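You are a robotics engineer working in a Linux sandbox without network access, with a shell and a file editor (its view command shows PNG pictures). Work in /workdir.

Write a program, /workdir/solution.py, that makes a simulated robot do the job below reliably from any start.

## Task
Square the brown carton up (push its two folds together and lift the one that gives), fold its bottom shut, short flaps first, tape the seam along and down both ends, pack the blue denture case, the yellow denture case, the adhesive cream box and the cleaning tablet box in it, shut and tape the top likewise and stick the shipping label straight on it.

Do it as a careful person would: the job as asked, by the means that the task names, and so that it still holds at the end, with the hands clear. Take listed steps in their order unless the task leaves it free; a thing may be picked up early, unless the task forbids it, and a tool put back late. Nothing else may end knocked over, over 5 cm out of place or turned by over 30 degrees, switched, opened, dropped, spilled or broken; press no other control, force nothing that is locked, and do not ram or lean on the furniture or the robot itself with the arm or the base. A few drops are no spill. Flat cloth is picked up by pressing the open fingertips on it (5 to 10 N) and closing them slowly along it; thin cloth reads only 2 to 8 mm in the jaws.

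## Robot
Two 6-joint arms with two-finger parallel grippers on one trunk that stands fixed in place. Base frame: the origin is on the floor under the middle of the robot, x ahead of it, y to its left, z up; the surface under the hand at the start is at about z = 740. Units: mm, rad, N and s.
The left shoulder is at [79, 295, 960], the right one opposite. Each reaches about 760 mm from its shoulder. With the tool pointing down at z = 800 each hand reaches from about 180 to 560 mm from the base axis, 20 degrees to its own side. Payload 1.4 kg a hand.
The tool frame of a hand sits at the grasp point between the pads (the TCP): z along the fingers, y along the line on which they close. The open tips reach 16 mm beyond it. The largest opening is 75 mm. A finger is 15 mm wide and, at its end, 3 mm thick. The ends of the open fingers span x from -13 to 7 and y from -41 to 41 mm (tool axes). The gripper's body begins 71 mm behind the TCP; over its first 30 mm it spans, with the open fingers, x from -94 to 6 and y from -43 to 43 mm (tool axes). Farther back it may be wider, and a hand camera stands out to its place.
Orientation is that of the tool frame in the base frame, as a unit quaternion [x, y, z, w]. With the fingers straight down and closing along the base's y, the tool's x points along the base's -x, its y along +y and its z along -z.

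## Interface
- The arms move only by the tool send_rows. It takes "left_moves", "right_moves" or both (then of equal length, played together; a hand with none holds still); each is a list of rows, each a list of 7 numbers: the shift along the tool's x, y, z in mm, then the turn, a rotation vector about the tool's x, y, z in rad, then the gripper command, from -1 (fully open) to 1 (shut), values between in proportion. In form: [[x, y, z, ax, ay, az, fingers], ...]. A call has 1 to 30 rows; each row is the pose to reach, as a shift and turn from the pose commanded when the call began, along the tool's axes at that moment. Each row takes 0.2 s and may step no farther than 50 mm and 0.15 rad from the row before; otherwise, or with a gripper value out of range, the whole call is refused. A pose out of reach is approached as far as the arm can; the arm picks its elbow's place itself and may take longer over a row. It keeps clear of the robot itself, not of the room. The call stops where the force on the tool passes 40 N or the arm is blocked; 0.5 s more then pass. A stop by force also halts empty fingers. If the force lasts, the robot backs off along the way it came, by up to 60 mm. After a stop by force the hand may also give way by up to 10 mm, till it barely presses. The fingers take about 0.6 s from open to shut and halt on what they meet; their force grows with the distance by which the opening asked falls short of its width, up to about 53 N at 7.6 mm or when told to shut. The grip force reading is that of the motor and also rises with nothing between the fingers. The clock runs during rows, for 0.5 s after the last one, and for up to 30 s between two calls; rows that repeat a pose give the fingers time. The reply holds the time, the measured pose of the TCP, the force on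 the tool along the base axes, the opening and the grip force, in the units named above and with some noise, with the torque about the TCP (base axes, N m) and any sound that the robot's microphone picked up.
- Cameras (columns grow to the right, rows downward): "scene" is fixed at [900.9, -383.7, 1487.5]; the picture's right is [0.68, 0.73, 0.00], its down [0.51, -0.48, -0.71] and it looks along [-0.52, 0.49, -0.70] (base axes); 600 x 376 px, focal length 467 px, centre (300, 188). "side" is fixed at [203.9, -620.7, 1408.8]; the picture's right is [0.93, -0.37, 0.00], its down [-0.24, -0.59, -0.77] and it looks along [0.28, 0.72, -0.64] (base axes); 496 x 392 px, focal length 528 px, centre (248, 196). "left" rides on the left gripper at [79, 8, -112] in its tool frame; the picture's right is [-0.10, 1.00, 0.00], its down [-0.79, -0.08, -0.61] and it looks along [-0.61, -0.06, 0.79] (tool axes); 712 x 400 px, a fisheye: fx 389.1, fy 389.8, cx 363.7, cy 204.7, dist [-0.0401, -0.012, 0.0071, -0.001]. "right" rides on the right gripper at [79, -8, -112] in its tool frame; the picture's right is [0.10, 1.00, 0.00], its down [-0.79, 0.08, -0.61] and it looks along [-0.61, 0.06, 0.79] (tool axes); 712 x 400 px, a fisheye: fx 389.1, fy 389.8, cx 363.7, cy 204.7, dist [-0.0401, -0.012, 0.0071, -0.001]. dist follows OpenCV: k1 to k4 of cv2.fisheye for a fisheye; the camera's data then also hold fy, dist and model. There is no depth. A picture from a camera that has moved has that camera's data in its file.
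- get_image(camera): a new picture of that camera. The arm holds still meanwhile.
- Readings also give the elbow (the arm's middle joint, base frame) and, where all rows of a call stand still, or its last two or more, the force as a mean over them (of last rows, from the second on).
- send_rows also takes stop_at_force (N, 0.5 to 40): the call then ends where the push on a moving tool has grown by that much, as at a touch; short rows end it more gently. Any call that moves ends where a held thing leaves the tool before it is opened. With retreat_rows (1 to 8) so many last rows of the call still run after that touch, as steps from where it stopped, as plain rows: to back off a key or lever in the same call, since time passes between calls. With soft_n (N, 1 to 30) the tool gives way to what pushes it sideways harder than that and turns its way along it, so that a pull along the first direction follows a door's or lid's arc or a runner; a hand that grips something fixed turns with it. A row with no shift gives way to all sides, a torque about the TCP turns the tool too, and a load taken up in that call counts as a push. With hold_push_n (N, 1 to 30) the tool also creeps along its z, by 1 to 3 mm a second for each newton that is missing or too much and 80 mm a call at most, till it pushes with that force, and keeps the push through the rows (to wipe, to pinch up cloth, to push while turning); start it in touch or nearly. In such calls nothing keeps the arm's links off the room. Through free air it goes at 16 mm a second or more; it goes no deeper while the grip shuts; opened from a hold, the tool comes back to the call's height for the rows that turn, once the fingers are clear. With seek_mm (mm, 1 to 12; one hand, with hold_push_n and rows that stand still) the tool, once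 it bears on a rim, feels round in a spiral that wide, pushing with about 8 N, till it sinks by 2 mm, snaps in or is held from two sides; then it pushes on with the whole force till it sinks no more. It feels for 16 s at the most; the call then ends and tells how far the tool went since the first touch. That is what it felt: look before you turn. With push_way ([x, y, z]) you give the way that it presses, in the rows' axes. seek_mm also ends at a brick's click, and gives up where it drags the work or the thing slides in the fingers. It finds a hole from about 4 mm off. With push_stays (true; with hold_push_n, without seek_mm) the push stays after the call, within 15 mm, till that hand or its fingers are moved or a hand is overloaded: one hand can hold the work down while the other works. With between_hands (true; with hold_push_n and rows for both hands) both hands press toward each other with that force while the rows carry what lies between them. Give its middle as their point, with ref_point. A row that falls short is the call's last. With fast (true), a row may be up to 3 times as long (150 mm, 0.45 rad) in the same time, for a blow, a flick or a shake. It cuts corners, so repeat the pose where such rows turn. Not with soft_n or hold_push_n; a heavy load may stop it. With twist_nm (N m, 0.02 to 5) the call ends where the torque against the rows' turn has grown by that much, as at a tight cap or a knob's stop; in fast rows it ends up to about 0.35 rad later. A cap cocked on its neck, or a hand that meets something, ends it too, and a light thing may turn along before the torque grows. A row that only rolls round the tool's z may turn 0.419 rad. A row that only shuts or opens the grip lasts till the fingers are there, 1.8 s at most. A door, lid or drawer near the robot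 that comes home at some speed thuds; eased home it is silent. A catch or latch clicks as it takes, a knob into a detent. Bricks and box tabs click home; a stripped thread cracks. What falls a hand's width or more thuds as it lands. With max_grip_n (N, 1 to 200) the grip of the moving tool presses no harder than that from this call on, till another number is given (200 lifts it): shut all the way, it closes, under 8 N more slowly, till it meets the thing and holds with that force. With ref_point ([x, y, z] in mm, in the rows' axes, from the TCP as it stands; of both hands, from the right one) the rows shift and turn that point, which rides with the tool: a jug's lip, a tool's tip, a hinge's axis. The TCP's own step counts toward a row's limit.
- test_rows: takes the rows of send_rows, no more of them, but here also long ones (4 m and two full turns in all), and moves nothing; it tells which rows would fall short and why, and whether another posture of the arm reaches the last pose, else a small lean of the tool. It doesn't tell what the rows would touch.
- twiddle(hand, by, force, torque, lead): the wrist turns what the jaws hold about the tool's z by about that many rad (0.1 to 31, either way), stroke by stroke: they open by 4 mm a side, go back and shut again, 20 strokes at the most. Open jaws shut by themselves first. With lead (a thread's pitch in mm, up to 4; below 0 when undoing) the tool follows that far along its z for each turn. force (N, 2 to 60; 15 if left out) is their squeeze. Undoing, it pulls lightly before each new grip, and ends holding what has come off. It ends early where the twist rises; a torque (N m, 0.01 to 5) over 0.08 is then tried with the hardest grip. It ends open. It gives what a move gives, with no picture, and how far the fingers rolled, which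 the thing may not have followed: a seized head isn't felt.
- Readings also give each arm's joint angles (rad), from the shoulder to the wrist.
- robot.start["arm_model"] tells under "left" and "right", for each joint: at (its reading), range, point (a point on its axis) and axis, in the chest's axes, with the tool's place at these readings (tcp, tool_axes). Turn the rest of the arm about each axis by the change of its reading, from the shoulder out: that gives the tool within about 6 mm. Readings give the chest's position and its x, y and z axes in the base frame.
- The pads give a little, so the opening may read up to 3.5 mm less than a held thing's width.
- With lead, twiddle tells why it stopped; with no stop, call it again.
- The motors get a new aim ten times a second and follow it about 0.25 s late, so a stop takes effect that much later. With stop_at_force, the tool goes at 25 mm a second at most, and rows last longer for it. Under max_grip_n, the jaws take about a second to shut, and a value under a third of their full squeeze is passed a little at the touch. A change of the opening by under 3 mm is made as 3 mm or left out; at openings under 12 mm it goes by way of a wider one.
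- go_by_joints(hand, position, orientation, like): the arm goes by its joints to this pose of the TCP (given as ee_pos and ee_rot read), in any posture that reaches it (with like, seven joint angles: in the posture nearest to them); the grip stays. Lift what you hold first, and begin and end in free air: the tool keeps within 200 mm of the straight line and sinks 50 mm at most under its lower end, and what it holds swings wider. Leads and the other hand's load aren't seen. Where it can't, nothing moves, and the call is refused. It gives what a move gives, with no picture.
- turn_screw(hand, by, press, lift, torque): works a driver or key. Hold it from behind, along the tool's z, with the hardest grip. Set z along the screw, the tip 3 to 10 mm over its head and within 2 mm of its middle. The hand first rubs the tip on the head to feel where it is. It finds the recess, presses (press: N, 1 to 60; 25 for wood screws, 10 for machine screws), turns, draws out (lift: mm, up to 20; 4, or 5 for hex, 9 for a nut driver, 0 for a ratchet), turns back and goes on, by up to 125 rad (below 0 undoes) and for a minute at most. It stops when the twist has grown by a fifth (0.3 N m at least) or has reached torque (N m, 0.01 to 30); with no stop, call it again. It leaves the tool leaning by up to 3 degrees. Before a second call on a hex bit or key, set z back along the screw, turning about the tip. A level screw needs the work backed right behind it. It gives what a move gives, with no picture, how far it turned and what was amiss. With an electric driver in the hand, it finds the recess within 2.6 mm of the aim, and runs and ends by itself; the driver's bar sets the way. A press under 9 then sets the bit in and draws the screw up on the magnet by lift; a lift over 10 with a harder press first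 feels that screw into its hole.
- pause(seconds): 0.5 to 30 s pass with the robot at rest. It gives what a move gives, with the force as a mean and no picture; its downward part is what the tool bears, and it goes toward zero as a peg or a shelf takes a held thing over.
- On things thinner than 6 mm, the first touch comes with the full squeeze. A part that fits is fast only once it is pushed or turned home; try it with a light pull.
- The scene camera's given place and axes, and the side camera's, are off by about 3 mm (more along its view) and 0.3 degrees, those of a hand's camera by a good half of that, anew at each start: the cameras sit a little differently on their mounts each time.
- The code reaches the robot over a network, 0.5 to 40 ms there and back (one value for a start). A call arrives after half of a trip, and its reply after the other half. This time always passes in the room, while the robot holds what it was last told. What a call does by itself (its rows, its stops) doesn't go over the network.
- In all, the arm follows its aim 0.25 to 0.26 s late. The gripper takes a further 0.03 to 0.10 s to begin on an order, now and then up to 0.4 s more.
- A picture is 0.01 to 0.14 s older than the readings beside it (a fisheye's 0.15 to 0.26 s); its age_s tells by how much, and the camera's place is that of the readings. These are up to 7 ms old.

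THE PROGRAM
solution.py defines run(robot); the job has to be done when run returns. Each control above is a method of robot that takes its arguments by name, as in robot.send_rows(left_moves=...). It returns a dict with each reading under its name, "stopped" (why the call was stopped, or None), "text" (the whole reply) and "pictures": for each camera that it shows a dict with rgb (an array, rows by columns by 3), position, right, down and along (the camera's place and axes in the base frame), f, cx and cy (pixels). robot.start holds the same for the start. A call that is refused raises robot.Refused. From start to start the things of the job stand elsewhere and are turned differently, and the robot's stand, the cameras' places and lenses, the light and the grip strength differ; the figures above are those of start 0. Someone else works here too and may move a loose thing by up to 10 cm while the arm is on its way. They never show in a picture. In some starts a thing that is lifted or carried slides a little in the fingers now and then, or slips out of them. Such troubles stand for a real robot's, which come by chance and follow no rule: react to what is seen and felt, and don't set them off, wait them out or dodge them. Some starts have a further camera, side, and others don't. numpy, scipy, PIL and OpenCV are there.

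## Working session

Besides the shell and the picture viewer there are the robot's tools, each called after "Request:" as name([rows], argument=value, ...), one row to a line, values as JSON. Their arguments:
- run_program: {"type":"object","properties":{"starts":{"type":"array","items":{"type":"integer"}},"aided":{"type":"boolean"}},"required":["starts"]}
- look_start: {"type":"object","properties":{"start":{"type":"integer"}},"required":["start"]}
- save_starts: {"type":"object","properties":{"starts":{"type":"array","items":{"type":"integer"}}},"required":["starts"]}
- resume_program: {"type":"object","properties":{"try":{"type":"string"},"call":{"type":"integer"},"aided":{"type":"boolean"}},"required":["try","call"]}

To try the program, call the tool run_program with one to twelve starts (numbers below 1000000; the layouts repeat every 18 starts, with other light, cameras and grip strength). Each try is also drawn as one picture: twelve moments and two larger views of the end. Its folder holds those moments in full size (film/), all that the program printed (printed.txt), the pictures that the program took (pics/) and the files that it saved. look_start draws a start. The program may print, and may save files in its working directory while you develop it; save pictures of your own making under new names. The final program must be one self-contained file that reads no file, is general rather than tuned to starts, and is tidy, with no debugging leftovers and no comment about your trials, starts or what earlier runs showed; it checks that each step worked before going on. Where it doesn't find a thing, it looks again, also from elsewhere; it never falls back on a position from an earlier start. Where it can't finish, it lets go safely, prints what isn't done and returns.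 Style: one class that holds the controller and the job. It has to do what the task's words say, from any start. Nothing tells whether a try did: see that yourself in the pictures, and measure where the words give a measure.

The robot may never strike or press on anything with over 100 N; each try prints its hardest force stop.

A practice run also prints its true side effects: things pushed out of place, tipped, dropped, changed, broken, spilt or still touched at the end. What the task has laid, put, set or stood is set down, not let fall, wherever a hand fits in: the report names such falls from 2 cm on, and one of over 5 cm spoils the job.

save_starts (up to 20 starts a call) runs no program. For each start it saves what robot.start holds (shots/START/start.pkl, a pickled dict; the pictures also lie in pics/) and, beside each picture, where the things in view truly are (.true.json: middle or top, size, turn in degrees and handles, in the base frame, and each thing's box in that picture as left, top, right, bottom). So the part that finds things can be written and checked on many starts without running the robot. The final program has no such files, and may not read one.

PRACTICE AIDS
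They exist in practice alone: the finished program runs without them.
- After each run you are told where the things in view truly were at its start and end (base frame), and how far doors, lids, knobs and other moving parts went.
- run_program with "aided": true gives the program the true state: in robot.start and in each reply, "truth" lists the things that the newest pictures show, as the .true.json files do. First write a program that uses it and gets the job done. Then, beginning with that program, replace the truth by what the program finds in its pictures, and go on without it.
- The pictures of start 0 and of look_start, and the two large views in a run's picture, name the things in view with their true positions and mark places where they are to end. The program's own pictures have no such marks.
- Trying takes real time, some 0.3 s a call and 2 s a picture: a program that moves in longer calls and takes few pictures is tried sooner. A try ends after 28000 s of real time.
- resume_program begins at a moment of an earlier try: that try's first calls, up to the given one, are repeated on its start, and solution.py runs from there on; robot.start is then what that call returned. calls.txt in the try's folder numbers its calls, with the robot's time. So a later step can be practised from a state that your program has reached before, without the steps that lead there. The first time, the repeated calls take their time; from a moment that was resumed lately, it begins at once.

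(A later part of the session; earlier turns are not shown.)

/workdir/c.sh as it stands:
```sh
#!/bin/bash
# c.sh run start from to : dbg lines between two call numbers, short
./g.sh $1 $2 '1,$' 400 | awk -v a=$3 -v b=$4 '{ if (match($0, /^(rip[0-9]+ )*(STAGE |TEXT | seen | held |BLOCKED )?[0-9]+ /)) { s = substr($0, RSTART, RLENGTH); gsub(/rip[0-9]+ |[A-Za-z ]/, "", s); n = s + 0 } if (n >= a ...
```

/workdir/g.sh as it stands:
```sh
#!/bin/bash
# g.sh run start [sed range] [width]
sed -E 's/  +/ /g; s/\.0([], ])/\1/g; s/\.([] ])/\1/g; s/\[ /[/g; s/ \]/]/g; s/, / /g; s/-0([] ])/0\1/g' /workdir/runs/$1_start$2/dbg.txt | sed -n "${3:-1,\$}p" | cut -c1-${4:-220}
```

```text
truly, at the start (base frame, mm): blue denture case middle [654.0, 243.0, 758.0], turned -100.0 degrees; brown carton inside top [388.0, 163.0, 813.0], turned -74.0 degrees; yellow denture case middle [638.0, 110.0, 758.0], turned -86.0 degrees; adhesive cream box middle [358.0, -191.0, 752.0], turned -176.0 degrees; cleaning tablet box middle [685.0, -70.0, 757.0], turned 149.0 degrees; shipping label middle [636.0, -207.0, 815.0], turned -104.0 degrees; brown carton left bottom flap middle [344.0, 177.0, 748.0], turned to 0.0 degrees (shut 90.0, open 0.0); brown carton front bottom flap middle [348.0, 152.0, 742.0], turned to 0.0 degrees (shut 90.0, open 0.0); brown carton left wall middle [421.0, 199.0, 748.0], turned to 2.0 degrees (shut 90.0, open 0.0); brown carton left top flap middle [498.0, 220.0, 748.0], turned to 0.0 degrees (shut 90.0, open 0.0); brown carton front top flap middle [509.0, 197.0, 742.0], turned to 0.0 degrees (shut 90.0, open 0.0); brown carton back bottom flap middle [385.0, 17.0, 751.0], turned to 0.0 degrees (shut 90.0, open 0.0); brown carton back wall middle [466.0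, 40.0, 751.0], turned to 178.0 degrees (shut 90.0, open 0.0); brown carton right bottom flap middle [396.0, -6.0, 744.0], turned to -0.0 degrees (shut 90.0, open 0.0); brown carton right wall middle [473.0, 15.0, 744.0], turned to 2.0 degrees (shut 90.0, open 0.0); red tape gun middle [545.0, 378.0, 769.0], turned -2.0 degrees
truly, at the end (base frame, mm): brown carton middle [384.0, 107.0, 790.0], turned 27.0 degrees; shipping label middle [636.0, -207.0, 815.0], turned -104.0 degrees; red tape gun middle [575.0, 121.0, 1018.0], turned -155.0 degrees; brown carton left top flap middle [363.0, 15.0, 834.0], turned to 90.0 degrees (shut 90.0, open 0.0); brown carton back top flap middle [434.0, 11.0, 838.0], turned to 90.3 degrees (shut 90.0, open 0.0); brown carton left wall middle [331.0, -1.0, 790.0], turned to 89.7 degrees (shut 90.0, open 0.0); brown carton front top flap middle [400.0, 75.0, 838.0], turned to 90.3 degrees (shut 90.0, open 0.0); brown carton back wall middle [450.0, -21.0, 790.0], turned to 90.3 degrees (shut 90.0, open 0.0); brown carton right top flap middle [471.0, 71.0, 834.0], turned to 90.0 degrees (shut 90.0, open 0.0); brown carton right wall middle [503.0, 88.0, 790.0], turned to 89.7 degrees (shut 90.0, open 0.0); carton leaflet middle [806.0, 189.0, 873.0], turned -95.0 degrees; label feeder middle [662.0, -214.0, 777.0], turned -104.0 degrees
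truly, parts that move: brown carton left bottom flap turns from 90 (shut) to 0 (open) degrees: 0 at the start, 0 to 122.1 on the way, 89.7 at the end; brown carton front bottom flap turns from 90 (shut) to 0 (open) degrees: 0 at the start, -40.9 to 90.3 on the way, 90 at the end; brown carton left wall turns from 90 (shut) to 0 (open) degrees: 2 at the start, 2 to 135 on the way, 89.7 at the end; brown carton left top flap turns from 90 (shut) to 0 (open) degrees: 0 at the start, 0 to 127.7 on the way, 90 at the end; brown carton front top flap turns from 90 (shut) to 0 (open) degrees: 0 at the start, -40.4 to 90.3 on the way, 90.3 at the end; brown carton back bottom flap turns from 90 (shut) to 0 (open) degrees: 0 at the start, -39.9 to 90.1 on the way, 90 at the end; brown carton back wall turns from 90 (shut) to 0 (open) degrees: 178 at the start, 45 to 178 on the way, 90.3 at the end; brown carton right bottom flap turns from 90 (shut) to 0 (open) degrees: -0 at the start, -0 to 127.1 on the way, 89.7 at the end
Not done, as the left arm finds no way: shutting and taping its top, sticking the label on
Not done, as the tape gun is out of reach: putting the tape gun back

start 92: the program ran to its end; ended at 1471 s after 1024 calls; force stops 0; side effects: none; picture: runs/090_start92/film.png
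truly, at the start (base frame, mm): blue denture case middle [592.0, 206.0, 758.0], turned -112.0 degrees; brown carton inside top [325.0, 122.0, 813.0], turned -102.0 degrees; yellow denture case middle [577.0, 57.0, 758.0], turned -8.0 degrees; adhesive cream box middle [374.0, -207.0, 752.0], turned 148.0 degrees; cleaning tablet box middle [511.0, -46.0, 757.0], turned -92.0 degrees; shipping label middle [535.0, -207.0, 815.0], turned -126.0 degrees; brown carton left wall middle [371.0, 138.0, 748.0], turned to 2.0 degrees (shut 90.0, open 0.0); brown carton back wall middle [337.0, -24.0, 751.0], turned to 178.0 degrees (shut 90.0, open 0.0); brown carton left bottom flap middle [293.0, 154.0, 748.0], turned to 0.0 degrees (shut 90.0, open 0.0); brown carton right top flap middle [411.0, -64.0, 744.0], turned to -0.0 degrees (shut 90.0, open 0.0); brown carton back top flap middle [419.0, -41.0, 751.0], turned to 0.0 degrees (shut 90.0, open 0.0); brown carton front bottom flap middle [284.0, 130.0, 742.0], turned to 0.0 degrees (shut 90.0, open 0.0); brown carton back bottom flap middle [255.0, -7.0, 751.0], turned to 0.0 degrees (shut 90.0, open 0.0); brown carton left top flap middle [449.0, 122.0, 748.0], turned to 0.0 degrees (shut 90.0, open 0.0); brown carton front top flap middle [448.0, 96.0, 742.0], turned to 0.0 degrees (shut 90.0, open 0.0); red tape gun middle [461.0, 373.0, 769.0], turned 3.0 degrees
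truly, at the end (base frame, mm): brown carton middle [379.0, 75.0, 790.0], turned 22.0 degrees; shipping label middle [414.0, 8.0, 840.0], turned -68.0 degrees; brown carton front top flap middle [392.0, 41.0, 838.0], turned to 90.2 degrees (shut 90.0, open 0.0); red tape gun middle [465.0, 374.0, 769.0], turned 2.0 degrees; brown carton right top flap middle [463.0, 31.0, 834.0], turned to 89.9 degrees (shut 90.0, open 0.0); brown carton left top flap middle [350.0, -15.0, 834.0], turned to 89.9 degrees (shut 90.0, open 0.0); brown carton right wall middle [496.0, 44.0, 790.0], turned to 89.4 degrees (shut 90.0, open 0.0); brown carton back top flap middle [420.0, -25.0, 838.0], turned to 89.8 degrees (shut 90.0, open 0.0); brown carton left wall middle [317.0, -28.0, 790.0], turned to 89.4 degrees (shut 90.0, open 0.0); brown carton back wall middle [434.0, -58.0, 790.0], turned to 90.6 degrees (shut 90.0, open 0.0); door lever middle [77.0, 525.0, 1021.0], turned to -0.0 degrees (shut 0.0, open 40.0); carton leaflet middle [751.0, 124.0, 873.0], turned -94.0 degrees
truly, parts that move: brown carton left wall turns from 90 (shut) to 0 (open) degrees: 2 at the start, 2 to 135 on the way, 89.4 at the end; brown carton back wall turns from 90 (shut) to 0 (open) degrees: 178 at the start, 45 to 178 on the way, 90.6 at the end; brown carton left bottom flap turns from 90 (shut) to 0 (open) degrees: 0 at the start, -0.1 to 122.7 on the way, 89.7 at the end; brown carton right top flap turns from 90 (shut) to 0 (open) degrees: -0 at the start, -2.6 to 128 on the way, 89.9 at the end; brown carton back top flap turns from 90 (shut) to 0 (open) degrees: 0 at the start, -39.7 to 89.9 on the way, 89.8 at the end; brown carton front bottom flap turns from 90 (shut) to 0 (open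) degrees: 0 at the start, -39.6 to 90.3 on the way, 90.1 at the end; brown carton back bottom flap turns from 90 (shut) to 0 (open) degrees: 0 at the start, -45.4 to 90 on the way, 90 at the end; brown carton left top flap turns from 90 (shut) to 0 (open) degrees: 0 at the start, 0 to 121.7 on the way, 89.9 at the end

start 93: the program ran to its end; ended at 496 s after 323 calls; force stops 0; side effects: none; picture: runs/090_start93/film.png
truly, at the start (base frame, mm): brown carton middle [347.0, 216.0, 742.0], turned -76.0 degrees; blue denture case middle [545.0, 272.0, 758.0], turned -75.0 degrees; brown carton inside top [306.0, 206.0, 813.0], turned -76.0 degrees; yellow denture case middle [557.0, 115.0, 758.0], turned -71.0 degrees; adhesive cream box middle [379.0, -65.0, 752.0], turned 47.0 degrees; cleaning tablet box middle [660.0, -66.0, 757.0], turned 113.0 degrees; shipping label middle [522.0, -109.0, 815.0], turned -85.0 degrees; brown carton left wall middle [340.0, 241.0, 748.0], turned to 2.0 degrees (shut 90.0, open 0.0); brown carton left top flap middle [418.0, 260.0, 748.0], turned to 0.0 degrees (shut 90.0, open 0.0); brown carton left bottom flap middle [263.0, 221.0, 748.0], turned to 0.0 degrees (shut 90.0, open 0.0); brown carton front top flap middle [428.0, 237.0, 742.0], turned to 0.0 degrees (shut 90.0, open 0.0); brown carton front bottom flap middle [265.0, 196.0, 742.0], turned to 0.0 degrees (shut 90.0, open 0.0); red tape gun middle [420.0, 433.0, 769.0], turned 4.0 degrees; brown carton back wall middle [381.0, 81.0, 751.0], turned to 178.0 degrees (shut 90.0, open 0.0); brown carton back top flap middle [462.0, 101.0, 751.0], turned to 0.0 degrees (shut 90.0, open 0.0); brown carton back bottom flap middle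 [299.0, 60.0, 751.0], turned to 0.0 degrees (shut 90.0, open 0.0)
truly, at the end (base frame, mm): brown carton middle [372.0, -116.0, 759.0], turned -83.0 degrees; blue denture case middle [545.0, 272.0, 758.0], turned -75.0 degrees; yellow denture case middle [557.0, 115.0, 758.0], turned -71.0 degrees; cleaning tablet box middle [660.0, -66.0, 757.0], turned 113.0 degrees; shipping label middle [522.0, -109.0, 815.0], turned -85.0 degrees; red tape gun middle [426.0, 435.0, 769.0], turned 5.0 degrees; brown carton left wall middle [355.0, -6.0, 813.0], turned to 93.5 degrees (shut 90.0, open 0.0); brown carton left top flap middle [434.0, 4.0, 817.0], turned to 1.3 degrees (shut 90.0, open 0.0); brown carton left bottom flap middle [276.0, -16.0, 810.0], turned to -0.0 degrees (shut 90.0, open 0.0); brown carton back wall middle [362.0, -85.0, 899.0], turned to 86.5 degrees (shut 90.0, open 0.0); brown carton back top flap middle [445.0, -74.0, 902.0], turned to 0.1 degrees (shut 90.0, open 0.0); brown carton back bottom flap middle [287.0, -91.0, 921.0], turned to -44.0 degrees (shut 90.0, open 0.0); door lever middle [-7.0, 556.0, 1021.0], turned to -0.0 degrees (shut 0.0, open 40.0); carton leaflet middle [705.0, 258.0, 873.0], turned -85.0 degrees; brown carton front top flap middle [454.0, -105.0, 767.0], turned to 7.1 degrees (shut 90.0, open 0.0)
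truly, parts that move: brown carton left wall turns from 90 (shut) to 0 (open) degrees: 2 at the start, 2 to 135 on the way, 93.5 at the end; brown carton left top flap turns from 90 (shut) to 0 (open) degrees: 0 at the start, 0 to 2.3 on the way, 1.3 at the end; brown carton left bottom flap turns from 90 (shut) to 0 (open) degrees: 0 at the start, 0 to 0 on the way, -0 at the end; brown carton front top flap turns from 90 (shut) to 0 (open) degrees: 0 at the start, 0 to 18.6 on the way, 7.1 at the end; brown carton front bottom flap turns from 90 (shut) to 0 (open) degrees: 0 at the start, 0 to 2 on the way, 1.9 at the end; brown carton back wall turns from 90 (shut) to 0 (open) degrees: 178 at the start, 45 to 178 on the way, 86.5 at the end; brown carton back top flap turns from 90 (shut) to 0 (open) degrees: 0 at the start, 0 to 0.1 on the way, 0.1 at the end; brown carton back bottom flap turns from 90 (shut) to 0 (open) degrees: 0 at the start, -106.8 to 1.4 on the way, -44 at the end
Not done, as a flap isn't in the jaws: shutting and taping its bottom, turning it over, packing it, shutting and taping its top, sticking the label on

start 99: the program ran to its end; ended at 1652 s after 1131 calls; force stops 0; side effects: none; picture: runs/090_start99/film.png
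truly, at the start (base frame, mm): blue denture case middle [650.0, 214.0, 758.0], turned 112.0 degrees; brown carton inside top [440.0, 152.0, 813.0], turned -89.0 degrees; yellow denture case middle [664.0, 67.0, 758.0], turned -92.0 degrees; adhesive cream box middle [473.0, -258.0, 752.0], turned 24.0 degrees; cleaning tablet box middle [667.0, -18.0, 757.0], turned -179.0 degrees; shipping label middle [604.0, -194.0, 815.0], turned -89.0 degrees; brown carton left bottom flap middle [402.0, 177.0, 748.0], turned to 0.0 degrees (shut 90.0, open 0.0); brown carton front bottom flap middle [398.0, 151.0, 742.0], turned to 0.0 degrees (shut 90.0, open 0.0); brown carton left wall middle [481.0, 178.0, 748.0], turned to 2.0 degrees (shut 90.0, open 0.0); red tape gun middle [521.0, 366.0, 769.0], turned 6.0 degrees; brown carton left top flap middle [561.0, 180.0, 748.0], turned to 0.0 degrees (shut 90.0, open 0.0); brown carton back bottom flap middle [401.0, 12.0, 751.0], turned to 0.0 degrees (shut 90.0, open 0.0); brown carton back wall middle [485.0, 13.0, 751.0], turned to 178.0 degrees (shut 90.0, open 0.0); brown carton right bottom flap middle [405.0, -13.0, 744.0], turned to -0.0 degrees (shut 90.0, open 0.0); door lever middle [118.0, 503.0, 1021.0], turned to -0.0 degrees (shut 0.0, open 40.0); brown carton right wall middle [485.0, -12.0, 744.0], turned to 2.0 degrees (shut 90.0, open 0.0)
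truly, at the end (base frame, mm): brown carton middle [412.0, 98.0, 790.0], turned 19.0 degrees; shipping label middle [434.0, 29.0, 840.0], turned -72.0 degrees; brown carton front top flap middle [423.0, 65.0, 838.0], turned to 90.2 degrees (shut 90.0, open 0.0); brown carton right top flap middle [493.0, 50.0, 834.0], turned to 89.9 degrees (shut 90.0, open 0.0); brown carton right wall middle [526.0, 61.0, 790.0], turned to 89.9 degrees (shut 90.0, open 0.0); brown carton left top flap middle [377.0, 11.0, 834.0], turned to 89.9 degrees (shut 90.0, open 0.0); brown carton back top flap middle [446.0, -4.0, 838.0], turned to 90.1 degrees (shut 90.0, open 0.0); red tape gun middle [522.0, 367.0, 769.0], turned 6.0 degrees; brown carton left wall middle [343.0, -1.0, 790.0], turned to 89.9 degrees (shut 90.0, open 0.0); brown carton back wall middle [458.0, -38.0, 790.0], turned to 90.1 degrees (shut 90.0, open 0.0); door lever middle [118.0, 503.0, 1021.0], turned to -0.0 degrees (shut 0.0, open 40.0); carton leaflet middle [811.0, 160.0, 873.0], turned -89.0 degrees
truly, parts that move: brown carton left bottom flap turns from 90 (shut) to 0 (open) degrees: 0 at the start, 0 to 125.5 on the way, 89.7 at the end; brown carton front bottom flap turns from 90 (shut) to 0 (open) degrees: 0 at the start, -40.4 to 90.3 on the way, 90.1 at the end; brown carton left wall turns from 90 (shut) to 0 (open) degrees: 2 at the start, 2 to 135 on the way, 89.9 at the end; brown carton left top flap turns from 90 (shut) to 0 (open) degrees: 0 at the start, 0 to 123.4 on the way, 89.9 at the end; brown carton back bottom flap turns from 90 (shut) to 0 (open) degrees: 0 at the start, -39.7 to 90 on the way, 90 at the end; brown carton back wall turns from 90 (shut) to 0 (open) degrees: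 178 at the start, 45 to 178 on the way, 90.1 at the end; brown carton right bottom flap turns from 90 (shut) to 0 (open) degrees: -0 at the start, -0 to 127.1 on the way, 89.7 at the end; door lever turns from 0 (shut) to 40 (open) degrees: -0 at the start, -0 to -0 on the way, -0 at the end

start 100: the program ran to its end; ended at 1555 s after 1059 calls; force stops 0; side effects: none; picture: runs/090_start100/film.png
truly, at the start (base frame, mm): blue denture case middle [578.0, 234.0, 758.0], turned 177.0 degrees; brown carton inside top [367.0, 99.0, 813.0], turned -88.0 degrees; yellow denture case middle [598.0, 107.0, 758.0], turned -109.0 degrees; adhesive cream box middle [437.0, -239.0, 752.0], turned -120.0 degrees; cleaning tablet box middle [575.0, -43.0, 757.0], turned -79.0 degrees; shipping label middle [558.0, -181.0, 815.0], turned -111.0 degrees; brown carton left bottom flap middle [328.0, 123.0, 748.0], turned to 0.0 degrees (shut 90.0, open 0.0); brown carton front bottom flap middle [325.0, 97.0, 742.0], turned to 0.0 degrees (shut 90.0, open 0.0); brown carton left wall middle [408.0, 125.0, 748.0], turned to 2.0 degrees (shut 90.0, open 0.0); brown carton back bottom flap middle [331.0, -43.0, 751.0], turned to 0.0 degrees (shut 90.0, open 0.0); brown carton left top flap middle [488.0, 128.0, 748.0], turned to 0.0 degrees (shut 90.0, open 0.0); brown carton right bottom flap middle [335.0, -67.0, 744.0], turned to -0.0 degrees (shut 90.0, open 0.0); brown carton front top flap middle [493.0, 103.0, 742.0], turned to 0.0 degrees (shut 90.0, open 0.0); brown carton back wall middle [414.0, -39.0, 751.0], turned to 178.0 degrees (shut 90.0, open 0.0); brown carton right wall middle [415.0, -65.0, 744.0], turned to 2.0 degrees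 (shut 90.0, open 0.0); brown carton back top flap middle [498.0, -36.0, 751.0], turned to 0.0 degrees (shut 90.0, open 0.0)
truly, at the end (base frame, mm): brown carton middle [375.0, 105.0, 790.0], turned 25.0 degrees; shipping label middle [407.0, 39.0, 841.0], turned -65.0 degrees; brown carton front top flap middle [390.0, 73.0, 838.0], turned to 90.2 degrees (shut 90.0, open 0.0); brown carton right top flap middle [461.0, 66.0, 834.0], turned to 89.9 degrees (shut 90.0, open 0.0); red tape gun middle [471.0, 371.0, 769.0], turned 15.0 degrees; brown carton right wall middle [493.0, 82.0, 790.0], turned to 89.7 degrees (shut 90.0, open 0.0); brown carton left top flap middle [350.0, 15.0, 834.0], turned to 89.9 degrees (shut 90.0, open 0.0); brown carton back top flap middle [421.0, 8.0, 838.0], turned to 89.8 degrees (shut 90.0, open 0.0); brown carton left wall middle [318.0, -1.0, 790.0], turned to 89.7 degrees (shut 90.0, open 0.0); brown carton back wall middle [436.0, -24.0, 790.0], turned to 90.3 degrees (shut 90.0, open 0.0); door lever middle [58.0, 484.0, 1021.0], turned to -0.0 degrees (shut 0.0, open 40.0); carton leaflet middle [775.0, 127.0, 873.0], turned -84.0 degrees
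truly, parts that move: brown carton left bottom flap turns from 90 (shut) to 0 (open) degrees: 0 at the start, 0 to 123.1 on the way, 89.6 at the end; brown carton front bottom flap turns from 90 (shut) to 0 (open) degrees: 0 at the start, -41.1 to 90.3 on the way, 90.1 at the end; brown carton left wall turns from 90 (shut) to 0 (open) degrees: 2 at the start, 2 to 135 on the way, 89.7 at the end; brown carton back bottom flap turns from 90 (shut) to 0 (open) degrees: 0 at the start, -40.7 to 90 on the way, 90 at the end; brown carton left top flap turns from 90 (shut) to 0 (open) degrees: 0 at the start, 0 to 124.8 on the way, 89.9 at the end; brown carton right bottom flap turns from 90 (shut) to 0 (open) degrees: -0 at the start, -0 to 126.9 on the way, 89.7 at the end; brown carton front top flap turns from 90 (shut) to 0 (open) degrees: 0 at the start, -39.9 to 90.3 on the way, 90.2 at the end; brown carton back wall turns from 90 (shut) to 0 (open) degrees: 178 at the start, 45 to 178 on the way, 90.3 at the end

start 103: the program ran to its end; ended at 1706 s after 1200 calls; force stops 0; side effects: none; picture: runs/090_start103/film.png
truly, at the start (base frame, mm): brown carton middle [405.0, 175.0, 742.0], turned -82.0 degrees; blue denture case middle [607.0, 268.0, 758.0], turned -48.0 degrees; brown carton inside top [363.0, 169.0, 813.0], turned -82.0 degrees; yellow denture case middle [635.0, 147.0, 758.0], turned -91.0 degrees; adhesive cream box middle [548.0, -145.0, 752.0], turned 93.0 degrees; cleaning tablet box middle [643.0, 51.0, 757.0], turned 2.0 degrees; shipping label middle [632.0, -140.0, 815.0], turned -106.0 degrees; brown carton left bottom flap middle [322.0, 189.0, 748.0], turned to 0.0 degrees (shut 90.0, open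 0.0); brown carton left wall middle [401.0, 200.0, 748.0], turned to 2.0 degrees (shut 90.0, open 0.0); brown carton front bottom flap middle [322.0, 164.0, 742.0], turned to 0.0 degrees (shut 90.0, open 0.0); brown carton left top flap middle [480.0, 211.0, 748.0], turned to 0.0 degrees (shut 90.0, open 0.0); brown carton front top flap middle [488.0, 186.0, 742.0], turned to 0.0 degrees (shut 90.0, open 0.0); red tape gun middle [504.0, 452.0, 769.0], turned 8.0 degrees; brown carton back bottom flap middle [340.0, 25.0, 751.0], turned to 0.0 degrees (shut 90.0, open 0.0); brown carton back wall middle [424.0, 36.0, 751.0], turned to 178.0 degrees (shut 90.0, open 0.0); brown carton right bottom flap middle [348.0, 1.0, 744.0], turned to -0.0 degrees (shut 90.0, open 0.0)
truly, at the end (base frame, mm): brown carton middle [383.0, 111.0, 790.0], turned 22.0 degrees; shipping label middle [400.0, 42.0, 840.0], turned -68.0 degrees; brown carton front top flap middle [396.0, 78.0, 838.0], turned to 90.3 degrees (shut 90.0, open 0.0); brown carton left top flap middle [353.0, 22.0, 834.0], turned to 89.9 degrees (shut 90.0, open 0.0); brown carton back top flap middle [424.0, 12.0, 838.0], turned to 90.3 degrees (shut 90.0, open 0.0); brown carton right top flap middle [467.0, 68.0, 834.0], turned to 89.9 degrees (shut 90.0, open 0.0); brown carton left wall middle [320.0, 8.0, 790.0], turned to 89.5 degrees (shut 90.0, open 0.0); brown carton back wall middle [438.0, -22.0, 790.0], turned to 90.5 degrees (shut 90.0, open 0.0); label feeder middle [657.0, -147.0, 777.0], turned -106.0 degrees
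truly, parts that move: brown carton left bottom flap turns from 90 (shut) to 0 (open) degrees: 0 at the start, 0 to 126.1 on the way, 89.7 at the end; brown carton left wall turns from 90 (shut) to 0 (open) degrees: 2 at the start, 2 to 135 on the way, 89.5 at the end; brown carton front bottom flap turns from 90 (shut) to 0 (open) degrees: 0 at the start, -40.8 to 90.3 on the way, 89.9 at the end; brown carton left top flap turns from 90 (shut) to 0 (open) degrees: 0 at the start, 0 to 127.6 on the way, 89.9 at the end; brown carton front top flap turns from 90 (shut) to 0 (open) degrees: 0 at the start, -40.4 to 90.3 on the way, 90.3 at the end; brown carton back bottom flap turns from 90 (shut) to 0 (open) degrees: 0 at the start, -40.3 to 90 on the way, 89.9 at the end; brown carton back wall turns from 90 (shut) to 0 (open) degrees: 178 at the start, 45 to 178 on the way, 90.5 at the end; brown carton right bottom flap turns from 90 (shut) to 0 (open) degrees: -0 at the start, -0 to 121.9 on the way, 89.7 at the end
Not done, as the tape gun is out of reach: putting the tape gun back

start 105: the program ran to its end; ended at 1559 s after 1077 calls; force stops 0; side effects: none; picture: runs/090_start105/film.png
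truly, at the start (base frame, mm): brown carton middle [302.0, 140.0, 742.0], turned -83.0 degrees; blue denture case middle [500.0, 223.0, 758.0], turned -108.0 degrees; brown carton inside top [260.0, 135.0, 813.0], turned -83.0 degrees; yellow denture case middle [506.0, 123.0, 758.0], turned 10.0 degrees; adhesive cream box middle [371.0, -131.0, 752.0], turned 11.0 degrees; cleaning tablet box middle [504.0, -69.0, 757.0], turned 49.0 degrees; shipping label middle [497.0, -210.0, 815.0], turned -112.0 degrees; red tape gun middle [355.0, 354.0, 769.0], turned 4.0 degrees; brown carton left top flap middle [378.0, 174.0, 748.0], turned to 0.0 degrees (shut 90.0, open 0.0); brown carton left wall middle [299.0, 165.0, 748.0], turned to 2.0 degrees (shut 90.0, open 0.0); brown carton front top flap middle [385.0, 150.0, 742.0], turned to 0.0 degrees (shut 90.0, open 0.0); brown carton left bottom flap middle [219.0, 155.0, 748.0], turned to 0.0 degrees (shut 90.0, open 0.0); brown carton front bottom flap middle [218.0, 130.0, 742.0], turned to 0.0 degrees (shut 90.0, open 0.0); brown carton back top flap middle [402.0, 11.0, 751.0], turned to 0.0 degrees (shut 90.0, open 0.0); brown carton back wall middle [318.0, 1.0, 751.0], turned to 178.0 degrees (shut 90.0, open 0.0); label feeder middle [521.0, -220.0, 777.0], turned -112.0 degrees
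truly, at the end (base frame, mm): brown carton middle [368.0, 101.0, 790.0], turned 24.0 degrees; shipping label middle [401.0, 34.0, 840.0], turned -67.0 degrees; red tape gun middle [359.0, 356.0, 769.0], turned 3.0 degrees; brown carton front top flap middle [383.0, 68.0, 838.0], turned to 90.2 degrees (shut 90.0, open 0.0); brown carton left top flap middle [342.0, 10.0, 834.0], turned to 89.9 degrees (shut 90.0, open 0.0); brown carton right top flap middle [454.0, 60.0, 834.0], turned to 89.9 degrees (shut 90.0, open 0.0); brown carton left wall middle [309.0, -4.0, 790.0], turned to 89.7 degrees (shut 90.0, open 0.0); brown carton back top flap middle [412.0, 2.0, 838.0], turned to 90.0 degrees (shut 90.0, open 0.0); brown carton right wall middle [486.0, 74.0, 790.0], turned to 89.7 degrees (shut 90.0, open 0.0); brown carton back wall middle [427.0, -31.0, 790.0], turned to 90.3 degrees (shut 90.0, open 0.0); door lever middle [-25.0, 502.0, 1021.0], turned to -0.0 degrees (shut 0.0, open 40.0)
truly, parts that move: brown carton left top flap turns from 90 (shut) to 0 (open) degrees: 0 at the start, 0 to 115.4 on the way, 89.9 at the end; brown carton left wall turns from 90 (shut) to 0 (open) degrees: 2 at the start, 2 to 135 on the way, 89.7 at the end; brown carton front top flap turns from 90 (shut) to 0 (open) degrees: 0 at the start, -40.6 to 90.3 on the way, 90.2 at the end; brown carton left bottom flap turns from 90 (shut) to 0 (open) degrees: 0 at the start, 0 to 126.6 on the way, 89.7 at the end; brown carton front bottom flap turns from 90 (shut) to 0 (open) degrees: 0 at the start, -40.7 to 90.3 on the way, 90 at the end; brown carton back top flap turns from 90 (shut) to 0 (open) degrees: 0 at the start, -39.9 to 90.2 on the way, 90 at the end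; brown carton back wall turns from 90 (shut) to 0 (open) degrees: 178 at the start, 45 to 178 on the way, 90.3 at the end; brown carton right bottom flap turns from 90 (shut) to 0 (open) degrees: -0 at the start, -0 to 122 on the way, 89.7 at the end

start 120: the program ran to its end; ended at 1204 s after 835 calls; force stops 0; side effects: none; picture: runs/090_start120/film.png
truly, at the start (base frame, mm): blue denture case middle [419.0, 524.0, 758.0], turned -60.0 degrees; brown carton inside top [252.0, 359.0, 813.0], turned -59.0 degrees; yellow denture case middle [497.0, 419.0, 758.0], turned -50.0 degrees; adhesive cream box middle [444.0, 98.0, 752.0], turned -81.0 degrees; cleaning tablet box middle [572.0, 327.0, 757.0], turned 71.0 degrees; shipping label middle [563.0, 124.0, 815.0], turned -70.0 degrees; brown carton left wall middle [275.0, 402.0, 748.0], turned to 2.0 degrees (shut 90.0, open 0.0); brown carton left bottom flap middle [206.0, 361.0, 748.0], turned to 0.0 degrees (shut 90.0, open 0.0); brown carton front bottom flap middle [216.0, 337.0, 742.0], turned to 0.0 degrees (shut 90.0, open 0.0); brown carton left top flap middle [343.0, 444.0, 748.0], turned to 0.0 degrees (shut 90.0, open 0.0); brown carton front top flap middle [359.0, 424.0, 742.0], turned to 0.0 degrees (shut 90.0, open 0.0); brown carton back wall middle [360.0, 261.0, 751.0], turned to 178.0 degrees (shut 90.0, open 0.0); brown carton back bottom flap middle [289.0, 218.0, 751.0], turned to 0.0 degrees (shut 90.0, open 0.0); brown carton back top flap middle [432.0, 305.0, 751.0], turned to 0.0 degrees (shut 90.0, open 0.0); brown carton right wall middle [374.0, 240.0, 744.0], turned to 2.0 degrees (shut 90.0, open 0.0); red tape gun middle [197.0,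 561.0, 769.0], turned 45.0 degrees
truly, at the end (base frame, mm): brown carton middle [403.0, 241.0, 832.0], turned 14.0 degrees; blue denture case middle [421.0, 524.0, 758.0], turned -62.0 degrees; brown carton inside top [442.0, 177.0, 796.0], turned 14.0 degrees; yellow denture case middle [497.0, 419.0, 758.0], turned -50.0 degrees; adhesive cream box middle [453.0, 77.0, 752.0], turned -76.0 degrees; cleaning tablet box middle [572.0, 327.0, 757.0], turned 71.0 degrees; shipping label middle [563.0, 124.0, 815.0], turned -70.0 degrees; red tape gun middle [203.0, 567.0, 769.0], turned 45.0 degrees; brown carton front top flap middle [359.0, 230.0, 902.0], turned to 1.1 degrees (shut 90.0, open 0.0); brown carton left top flap middle [300.0, 142.0, 847.0], turned to 1.3 degrees (shut 90.0, open 0.0); brown carton left wall middle [341.0, 152.0, 779.0], turned to 89.7 degrees (shut 90.0, open 0.0); brown carton right top flap middle [457.0, 181.0, 951.0], turned to 1.1 degrees (shut 90.0, open 0.0); brown carton back top flap middle [394.0, 91.0, 902.0], turned to 0.4 degrees (shut 90.0, open 0.0); brown carton front bottom flap middle [436.0, 213.0, 791.0], turned to 90.2 degrees (shut 90.0, open 0.0); brown carton left bottom flap middle [393.0, 165.0, 761.0], turned to 89.9 degrees (shut 90.0, open 0.0); brown carton right wall middle [499.0, 191.0, 884.0], turned to 89.7 degrees (shut 90.0, open 0.0)
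truly, parts that move: brown carton left wall turns from 90 (shut) to 0 (open) degrees: 2 at the start, 2 to 135 on the way, 89.7 at the end; brown carton left bottom flap turns from 90 (shut) to 0 (open) degrees: 0 at the start, 0 to 128.8 on the way, 89.9 at the end; brown carton front bottom flap turns from 90 (shut) to 0 (open) degrees: 0 at the start, -40.8 to 90.4 on the way, 90.2 at the end; brown carton left top flap turns from 90 (shut) to 0 (open) degrees: 0 at the start, 0 to 1.3 on the way, 1.3 at the end; brown carton front top flap turns from 90 (shut) to 0 (open) degrees: 0 at the start, -1.9 to 3.6 on the way, 1.1 at the end; brown carton back wall turns from 90 (shut) to 0 (open) degrees: 178 at the start, 45 to 178 on the way, 90.3 at the end; brown carton back bottom flap turns from 90 (shut) to 0 (open) degrees: 0 at the start, -42.5 to 89.8 on the way, 89.8 at the end; brown carton back top flap turns from 90 (shut) to 0 (open) degrees: 0 at the start, -1 to 12.8 on the way, 0.4 at the end
Not done, as the carton isn't found: turning it over, packing it, shutting and taping its top, sticking the label on

start 107: the program ran to its end; ended at 1550 s after 1049 calls; force stops 0; side effects: none; picture: runs/090_start107/film.png
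truly, at the start (base frame, mm): blue denture case middle [625.0, 80.0, 758.0], turned -92.0 degrees; brown carton inside top [392.0, 59.0, 813.0], turned -104.0 degrees; yellow denture case middle [598.0, -28.0, 758.0], turned -99.0 degrees; adhesive cream box middle [460.0, -283.0, 752.0], turned 50.0 degrees; cleaning tablet box middle [593.0, -128.0, 757.0], turned -82.0 degrees; shipping label middle [568.0, -305.0, 815.0], turned -94.0 degrees; brown carton left bottom flap middle [362.0, 93.0, 748.0], turned to 0.0 degrees (shut 90.0, open 0.0); brown carton front bottom flap middle [352.0, 69.0, 742.0], turned to 0.0 degrees (shut 90.0, open 0.0); brown carton back bottom flap middle [318.0, -67.0, 751.0], turned to 0.0 degrees (shut 90.0, open 0.0); brown carton left wall middle [439.0, 73.0, 748.0], turned to 2.0 degrees (shut 90.0, open 0.0); brown carton right bottom flap middle [316.0, -92.0, 744.0], turned to -0.0 degrees (shut 90.0, open 0.0); brown carton back wall middle [400.0, -87.0, 751.0], turned to 178.0 degrees (shut 90.0, open 0.0); brown carton right wall middle [394.0, -111.0, 744.0], turned to 2.0 degrees (shut 90.0, open 0.0); brown carton left top flap middle [517.0, 54.0, 748.0], turned to 0.0 degrees (shut 90.0, open 0.0); brown carton front top flap middle [515.0, 29.0, 742.0], turned to 0.0 degrees (shut 90.0, open 0.0); brown carton back top flap middle [481.0, -107.0, 751.0], turned to 0.0 degrees (shut 90.0, open 0.0)
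truly, at the end (base frame, mm): brown carton middle [389.0, 20.0, 790.0], turned 19.0 degrees; blue denture case middle [461.0, -11.0, 765.0], turned -66.0 degrees; yellow denture case middle [391.0, -92.0, 766.0], turned -162.0 degrees; adhesive cream box middle [406.0, -42.0, 792.0], turned 111.0 degrees; shipping label middle [568.0, -305.0, 815.0], turned -94.0 degrees; brown carton back top flap middle [426.0, -90.0, 861.0], turned to 50.3 degrees (shut 90.0, open 0.0); brown carton front top flap middle [398.0, -7.0, 860.0], turned to 52.6 degrees (shut 90.0, open 0.0); brown carton left top flap middle [354.0, -68.0, 836.0], turned to 87.1 degrees (shut 90.0, open 0.0); brown carton left wall middle [320.0, -79.0, 790.0], turned to 89.7 degrees (shut 90.0, open 0.0); brown carton back wall middle [435.0, -116.0, 790.0], turned to 90.3 degrees (shut 90.0, open 0.0); brown carton right top flap middle [470.0, -29.0, 836.0], turned to 86.9 degrees (shut 90.0, open 0.0); brown carton right wall middle [504.0, -17.0, 790.0], turned to 89.7 degrees (shut 90.0, open 0.0); red tape gun middle [386.0, 275.0, 769.0], turned -71.0 degrees; label feeder middle [594.0, -307.0, 777.0], turned -94.0 degrees; door lever middle [127.0, 467.0, 1021.0], turned to -0.0 degrees (shut 0.0, open 40.0)
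truly, parts that move: brown carton left bottom flap turns from 90 (shut) to 0 (open) degrees: 0 at the start, 0 to 125.2 on the way, 89.6 at the end; brown carton front bottom flap turns from 90 (shut) to 0 (open) degrees: 0 at the start, -41.8 to 90.3 on the way, 89.9 at the end; brown carton back bottom flap turns from 90 (shut) to 0 (open) degrees: 0 at the start, -37.3 to 89.8 on the way, 89.8 at the end; brown carton left wall turns from 90 (shut) to 0 (open) degrees: 2 at the start, 2 to 135 on the way, 89.7 at the end; brown carton right bottom flap turns from 90 (shut) to 0 (open) degrees: -0 at the start, -0 to 122.8 on the way, 89.7 at the end; brown carton back wall turns from 90 (shut) to 0 (open) degrees: 178 at the start, 45 to 178 on the way, 90.3 at the end; brown carton right wall turns from 90 (shut) to 0 (open) degrees: 2 at the start, 2 to 135 on the way, 89.7 at the end; brown carton left top flap turns from 90 (shut) to 0 (open) degrees: 0 at the start, 0 to 122.4 on the way, 87.1 at the end
Not done, as the tape gun is out of reach: shutting and taping its top, sticking the label on
Not done, as the tape gun is out of reach: putting the tape gun back
```

```bash
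cd /workdir
python3 dg.py 090 | cut -c1-700
```

```text
== 90 (L0): Sq90 G142 Up164 |L186 sh186 mv186 sp204 lo250 ho305 {BLOCKED 316 25.6} g324 t337 <2/3/8/2/0S> Tu435 Tu464 sp492 T507 B537 mv537 B587 Y618 {628 stopped in row 8 (left hand): the held thing left the tool; the comman} Y646 Y678 {690 stopped in row 8 (left hand): the held thing left the tool; the comman} Y708 {720 stopped in row 9 (left hand): the held thing left the tool; the comman} Y738 C769 |L797 sh797 mv797 lo841 ho896 g919 t933 <2/2/8/2/1SS> La1031 rg1133 END1162
== 91 (L1): Sq92 {MOVED 140 brown carton [ 3. -14. 0.] 1 [293, 242]} G147 Up169 |L192 sh192 mv192 sp209 lo252 ho307 g329 t342 <2/3/8/2/1S> Tu439 Tu468 sp496 T511 mv514 mv534 {MOVED 561 cleaning tablet box [ -4. -13. 2.] -3 [482, 26]} {MOVED 563 brown carton [ 2. -13. 0.] -12 [230, 351]} T585 Y615 B644 mv644 B694 C725 |L753 sh753 mv753 lo797 ho852 g874 t888 {BLOCKED 955 26.9} {BLOCKED 956 35.2} {BLOCKED 958 30.4} {BLOCKED 959 32.2} {BLOCKED 960 27.7} <2/3/8/1/1> 
   !!962 TROUBLE the left arm finds no way
   G971 
   !!971 TROUBLE the tape gun is out of reach
   G980 
   !!980 TROUBLE the tape gun is out of reach
   G989 
   !!989 TROUBLE the tape gun is out of reach
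   
   !!992 FAILED the left arm finds no way
   rg992 
   !!992 TROUBLE the tape gun is out of reach
   rg1001 
   !!1001 TROUBLE the tape gun is out of reach
   rg1010 
   !!1010 TROUBLE the tape gun is out of reach
   rg1019 
   !!1019 TROUBLE the tape gun is out of reach
   END1022
== 92 (L2): Sq91 {119 stopped in row 1 (left hand): the arm was blocked (hand on something o} G145 Up167 |L189 sh189 mv189 sp207 lo253 ho308 g330 t343 <2/3/8/2/0S> Tu442 Tu472 sp500 T515 B545 Y575 {586 stopped in row 5 (left hand): the held thing left the tool; the comman} Y604 C633 |L661 sh661 mv661 lo707 ho762 g784 t797 <2/2/8/3/1SS> La894 rg995 END1024
== 93 (L3): Sq90 {MOVED 138 brown carton [-81. -87. -14.] -23 [323, 277]} Sq151 
   !!151 TROUBLE the right arm finds no way
   G162 Up184 {188 right hand out of reach, approached as far as the arm can: row 1 (row } {BLOCKED 189 0.0} {MOVED 193 brown carton [ -6. 2. -19.] 0 [478, 224]} |L206 sh206 mv206 
   !!211 TROUBLE a flap isn't in the jaws
   |L237 sh237 mv237 
   !!238 TROUBLE the right arm finds no way
   |L263 sh263 mv263 
   !!264 TROUBLE the right arm finds no way
   |L289 sh289 mv289 
   !!290 TROUBLE the right arm finds no way
   
   !!294 FAILED a flap isn't in the jaws
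   rg294 END323
== 97 (L7): Sq90 G144 Up166 
   !!174 TROUBLE a flap isn't in the jaws
   Up187 Sq187 {MOVED 221 yellow denture case [17. 8. 0.] 2 [331, 198]} {MOVED 223 brown carton [-13. -8. 0.] -3 [272, 243]} |L254 sh254 mv254 sp271 lo313 ho368 g390 t403 <2/3/8/3/0S> Tu500 Tu529 sp557 T572 B601 mv601 B650 Y681 mv681 {MOVED 725 brown carton [19. 12. 0.] 9 [455, 386]} Y739 C769 |L798 sh798 mv798 lo842 ho897 g919 t932 <2/3/8/2/3SSS> La1029 rg1128 END1157
== 99 (L9): Sq92 G145 Up167 |L190 sh190 mv190 sp208 lo253 ho308 g331 t344 <2/3/8/1/1S> Tu442 Tu472 sp500 T515 mv515 T564 B594 B626 Y658 mv658 Y707 C738 |L767 sh767 mv767 lo811 ho867 g889 t902 <2/3/8/3/2SS> La1000 rg1102 END1131
== 100 (L10): Sq91 G143 Up165 |L188 sh188 mv188 sp206 lo250 ho305 g327 t341 <2/3/8/1/1S> Tu439 Tu468 sp496 B511 T541 mv541 Y587 mv587 Y637 C667 |L696 sh696 mv696 lo740 ho795 g817 t831 <2/2/8/1/2SS> La929 rg1030 END1059
== 102 (L12): Sq90 {120 stopped in row 1 (right hand): the force on the tool passed its limit } Sq130 Sq161 Sq192 {MOVED 234 brown carton [ -8. -14. 0.] 0 [283, 246]} G241 Up263 |L286 sh286 mv286 sp304 lo348 ho406 g429 t443 <1/3/1/3/8/1/1S> Tu572 {575 left hand out of reach, approached as far as the arm can: row 5 (row 5} {577 left hand out of reach, approached as far as the arm can: row 3 (row 3} 
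   !!578 TROUBLE the left arm is stopped on its way
   {582 left hand out of reach, approached as far as the arm can: row 1 (row 1} Tu592 {595 left hand out of reach, approached as far as the arm can: row 4 (row 4} {597 left hand out of reach, approached as far as the arm can: row 2 (row 2} 
   !!598 TROUBLE the left arm is stopped on its way
   {602 left hand out of reach, approached as far as the arm can: row 1 (row 1} Tu612 {615 left hand out of reach, approached as far as the arm can: row 7 (row 7} {617 left hand out of reach, approached as far as the arm can: row 2 (row 2} 
   !!618 TROUBLE the left arm is stopped on its way
   {622 left hand out of reach, approached as far as the arm can: row 1 (row 1} Tu632 {635 left hand out of reach, approached as far as the arm can: row 3 (row 3} {637 left hand out of reach, approached as far as the arm can: row 2 (row 2} 
   !!638 TROUBLE the left arm is stopped on its way
   {642 left hand out of reach, approached as far as the arm can: row 1 (row 1} 
   !!645 FAILED the left arm is stopped on its way
   rg645 END674
== 103 (L13): Sq90 {MOVED 135 brown carton [ 0. -14. 0.] -1 [284, 236]} G142 Up164 |L187 sh187 mv187 sp206 lo252 ho307 g329 t342 <2/3/7/2/1S> Tu440 Tu469 sp497 B512 Y541 mv541 Y590 T620 mv620 T670 mv670 C718 mv718 C767 |L796 sh796 mv796 lo840 ho895 g917 t930 {MOVED 1029 carton leaflet [30. 1. 0.] 8 [238, 439]} {MOVED 1029 waxed upper denture [14. -1. 0.] -13 [408, 577]} {MOVED 1029 yellow stone cast [28. 0. 0.] -15 [414, 571]} {1029 2 (left hand): the held thing left the tool; the commanded pose is now} {BLOCKED 1032 35.2} {BLOCKED 1033 37.8} {BLOCKED 1034 34.4} <1/3/2S/4/8/2S/0> La1054 rg1153 
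   !!1163 TROUBLE the tape gun is out of reach
   rg1174 
   !!1174 TROUBLE the tape gun is out of reach
   rg1185 
   !!1185 TROUBLE the tape gun is out of reach
   rg1196 
   !!1196 TROUBLE the tape gun is out of reach
   END1200
== 105 (L15): Sq91 G145 Up167 |L190 sh190 mv190 sp208 lo252 ho307 g329 t342 <2/3/8/2/1S> Tu442 Tu472 Tu500 sp528 Y543 B572 mv572 {607 left hand out of reach, approached as far as the arm can: row 6 (row 6} {610 left hand out of reach, approached as far as the arm can: row 1 (row 1} T625 B656 C686 |L715 sh715 mv715 lo760 ho815 g837 t851 <2/2/8/2/2SS> La948 rg1048 END1077
== 107 (L17): Sq91 G143 Up166 |L188 sh188 mv188 sp206 {215 left hand out of reach, approached as far as the arm can: row 1 (row 1} lo252 ho307 g329 t342 <2/3/8/1/0S> ho441 g463 t476 <2/2/8/2/0S> Tu573 Tu602 {MOVED 625 red tape gun [-13. 14. 0.] -5 [208, 462]} sp631 T646 Y676 B706 mv706 {734 stopped in row 6 (left hand): the held thing left the tool; the comman} B752 {773 left hand out of reach, approached as far as the arm can: row 2 (row 2} B789 C819 |L847 sh847 mv847 lo893 ho948 g970 
   !!973 TROUBLE the tape gun is out of reach
   G986 
   !!986 TROUBLE the tape gun is out of reach
   G997 
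   !!997 TROUBLE the tape gun is out of reach
   G1008 
   !!1008 TROUBLE the tape gun is out of reach
   
   !!1012 FAILED the tape gun is out of reach
   rg1012 
   !!1012 TROUBLE the tape gun is out of reach
   rg1023 
   !!1023 TROUBLE the tape gun is out of reach
   rg1034 
   !!1034 TROUBLE the tape gun is out of reach
   rg1045 
   !!1045 TROUBLE the tape gun is out of reach
   END1049
== 120 (L12): Sq91 G147 Up169 |L192 sh192 mv192 {MOVED 201 adhesive cream box [ 0. -16. 0.] 3 [286, 401]} sp213 lo255 ho310 g332 t346 {BLOCKED 378 34.0} <2/2/0S/0/0> ho436 {BLOCKED 446 26.4} {BLOCKED 447 27.8} g455 t469 <2/3/8/2/0S> Tu567 Tu597 Tu649 
   !!700 TROUBLE the carton isn't found
   
   !!734 TROUBLE the carton isn't found
   
   !!768 TROUBLE the carton isn't found
   
   !!802 TROUBLE the carton isn't found
   
   !!806 FAILED the carton isn't found
   rg806 END835
```

```bash
cd /workdir && ./c.sh 090 91 753 756 200; ./c.sh 090 91 795 799 200;  ./c.sh 090 91 872 972 200 | tail -32
```

```text
 seen 753 carton q87 [405 42 791] 39 err [-1 -3 0] [0 0 0] shear 0.2 +0 flaps [0 -14 1 -16] [-1 1 1 -1]
 in [-1.5 0 90.6] q94
 inside [-28 44 -27] [-24 -30 -26] [60 24 -26] [2 4 2] [2 5 0 5]
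STAGE 753 1200s the long flaps don't stay folded
STAGE 753 1200s the short flaps don't stay folded
station [418.8 38 27.6 0] 68.5
 [35 35 35 35]
STAGE 753 1200s the carton doesn't get to its place
set [418.8 38 27.6] left 25.0
 seen 797 carton q89 [418 42 790] 27 err [-1 -5 1] [0 0 0] shear 0.2 +1 flaps [76 -13 76 -16] [-3 0 -4 0]
STAGE 797 1273s long flaps
station [418.8 38 27.6 0] 68.5
 [35 35 35 35]
long [72.3 -75 -23.3 2.6 26] 14.1
second [0 13 -18.9 3.9 3.5 -1] 14.0
r 907 tape btf=86 [2 -68 -1] |l [-108 1 42] e [2 1 0] 1 F [4 -1 -1]
908 tape btf=86 [2 -68 -1] |l [-112 1 42] e [-1 1 0] 1 F [0 0 -1]
909 tape btf=86 [2 -68 -1] |l [-117 4 45] e [1 4 -3] 1 F [0 0 0]
911 tape btf=86 [2 -68 -1] |l [-110 2 74] e [2 2 1] 0 F [0 0 0]
913 tape btf=86 [2 -68 -1] |l [-87 1 73] e [-1 1 0] 0 F [0 0 -1]
914 tape btf=86 [2 -68 -1] |l [-85 -11 73] e [-1 -11 9] 2 F [0 1 0]
r 915 tape [2 -68 -1] |l [-87 -8 69] e [-3 -8 6] 1 F [0 2 -5]
r r 920 tape [2 -68 -1] |l [-39 -2 68] e [1 -2 5] 1 F [1 0 -8]
r r r r r r r r 943 tape [2 -68 -1] |l [89 0 67] e [3 0 4] 0 F [1 0 -8]
944 tape [2 -68 -1] |l [83 2 69] e [-3 2 5] 2 F [-1 -1 -2]
 seen 952 carton q87 [417 44 789] 27 err [-1 -4 2] [0 0 0] shear 0.3 +2 flaps [90 90 90 90] [0 6 0 3]
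953 tape [3 -68 -1] |l [91 -3 71] e [-6 -3 0] 1 F [0 1 -1]
BLOCKED 955 26.9
955 tape [3 -68 -1] |l [94 8 73] e [-27 8 9] 2 F [0 1 -3]
BLOCKED 956 35.2
956 tape [3 -68 -1] |l [88 9 72] e [-33 9 32] 4 F [0 0 -4]
r 957 tape [3 -68 -1] |l [79 8 72] e [-32 8 34] 8 F [-2 3 -8]
BLOCKED 958 30.4
958 tape [3 -68 -1] |l [58 8 72] e [-52 8 34] 11 F [-2 4 -4]
BLOCKED 959 32.2
959 tape [3 -68 -1] |l [59 8 72] e [-51 8 43] 11 F [-2 2 -4]
r BLOCKED 960 27.7
960 tape [3 -68 -1] |l [55 10 72] e [-54 10 47] 14 F [0 -2 -4]
r TAPED rr / rrr / rrrrrrrr / r / r
travel left -8 [0 -31 -31]
STAGE 962 1450s TROUBLE the left arm finds no way
travel left -8 [0 -31 -31]
 seen 971 carton q92 [417 43 789] 27 err [-2 -4 2] [0 0 0] shear 0.3 +2 flaps [90 90 90 90] [0 -1 0 3]
 seen 971 gun q13 [-157.8 242.3 19.7]
STAGE 971 1460s gun rest [53.5 340 -10] -69
STAGE 971 1460s TROUBLE the tape gun is out of reach
travel left -8 [0 -31 -31]
```

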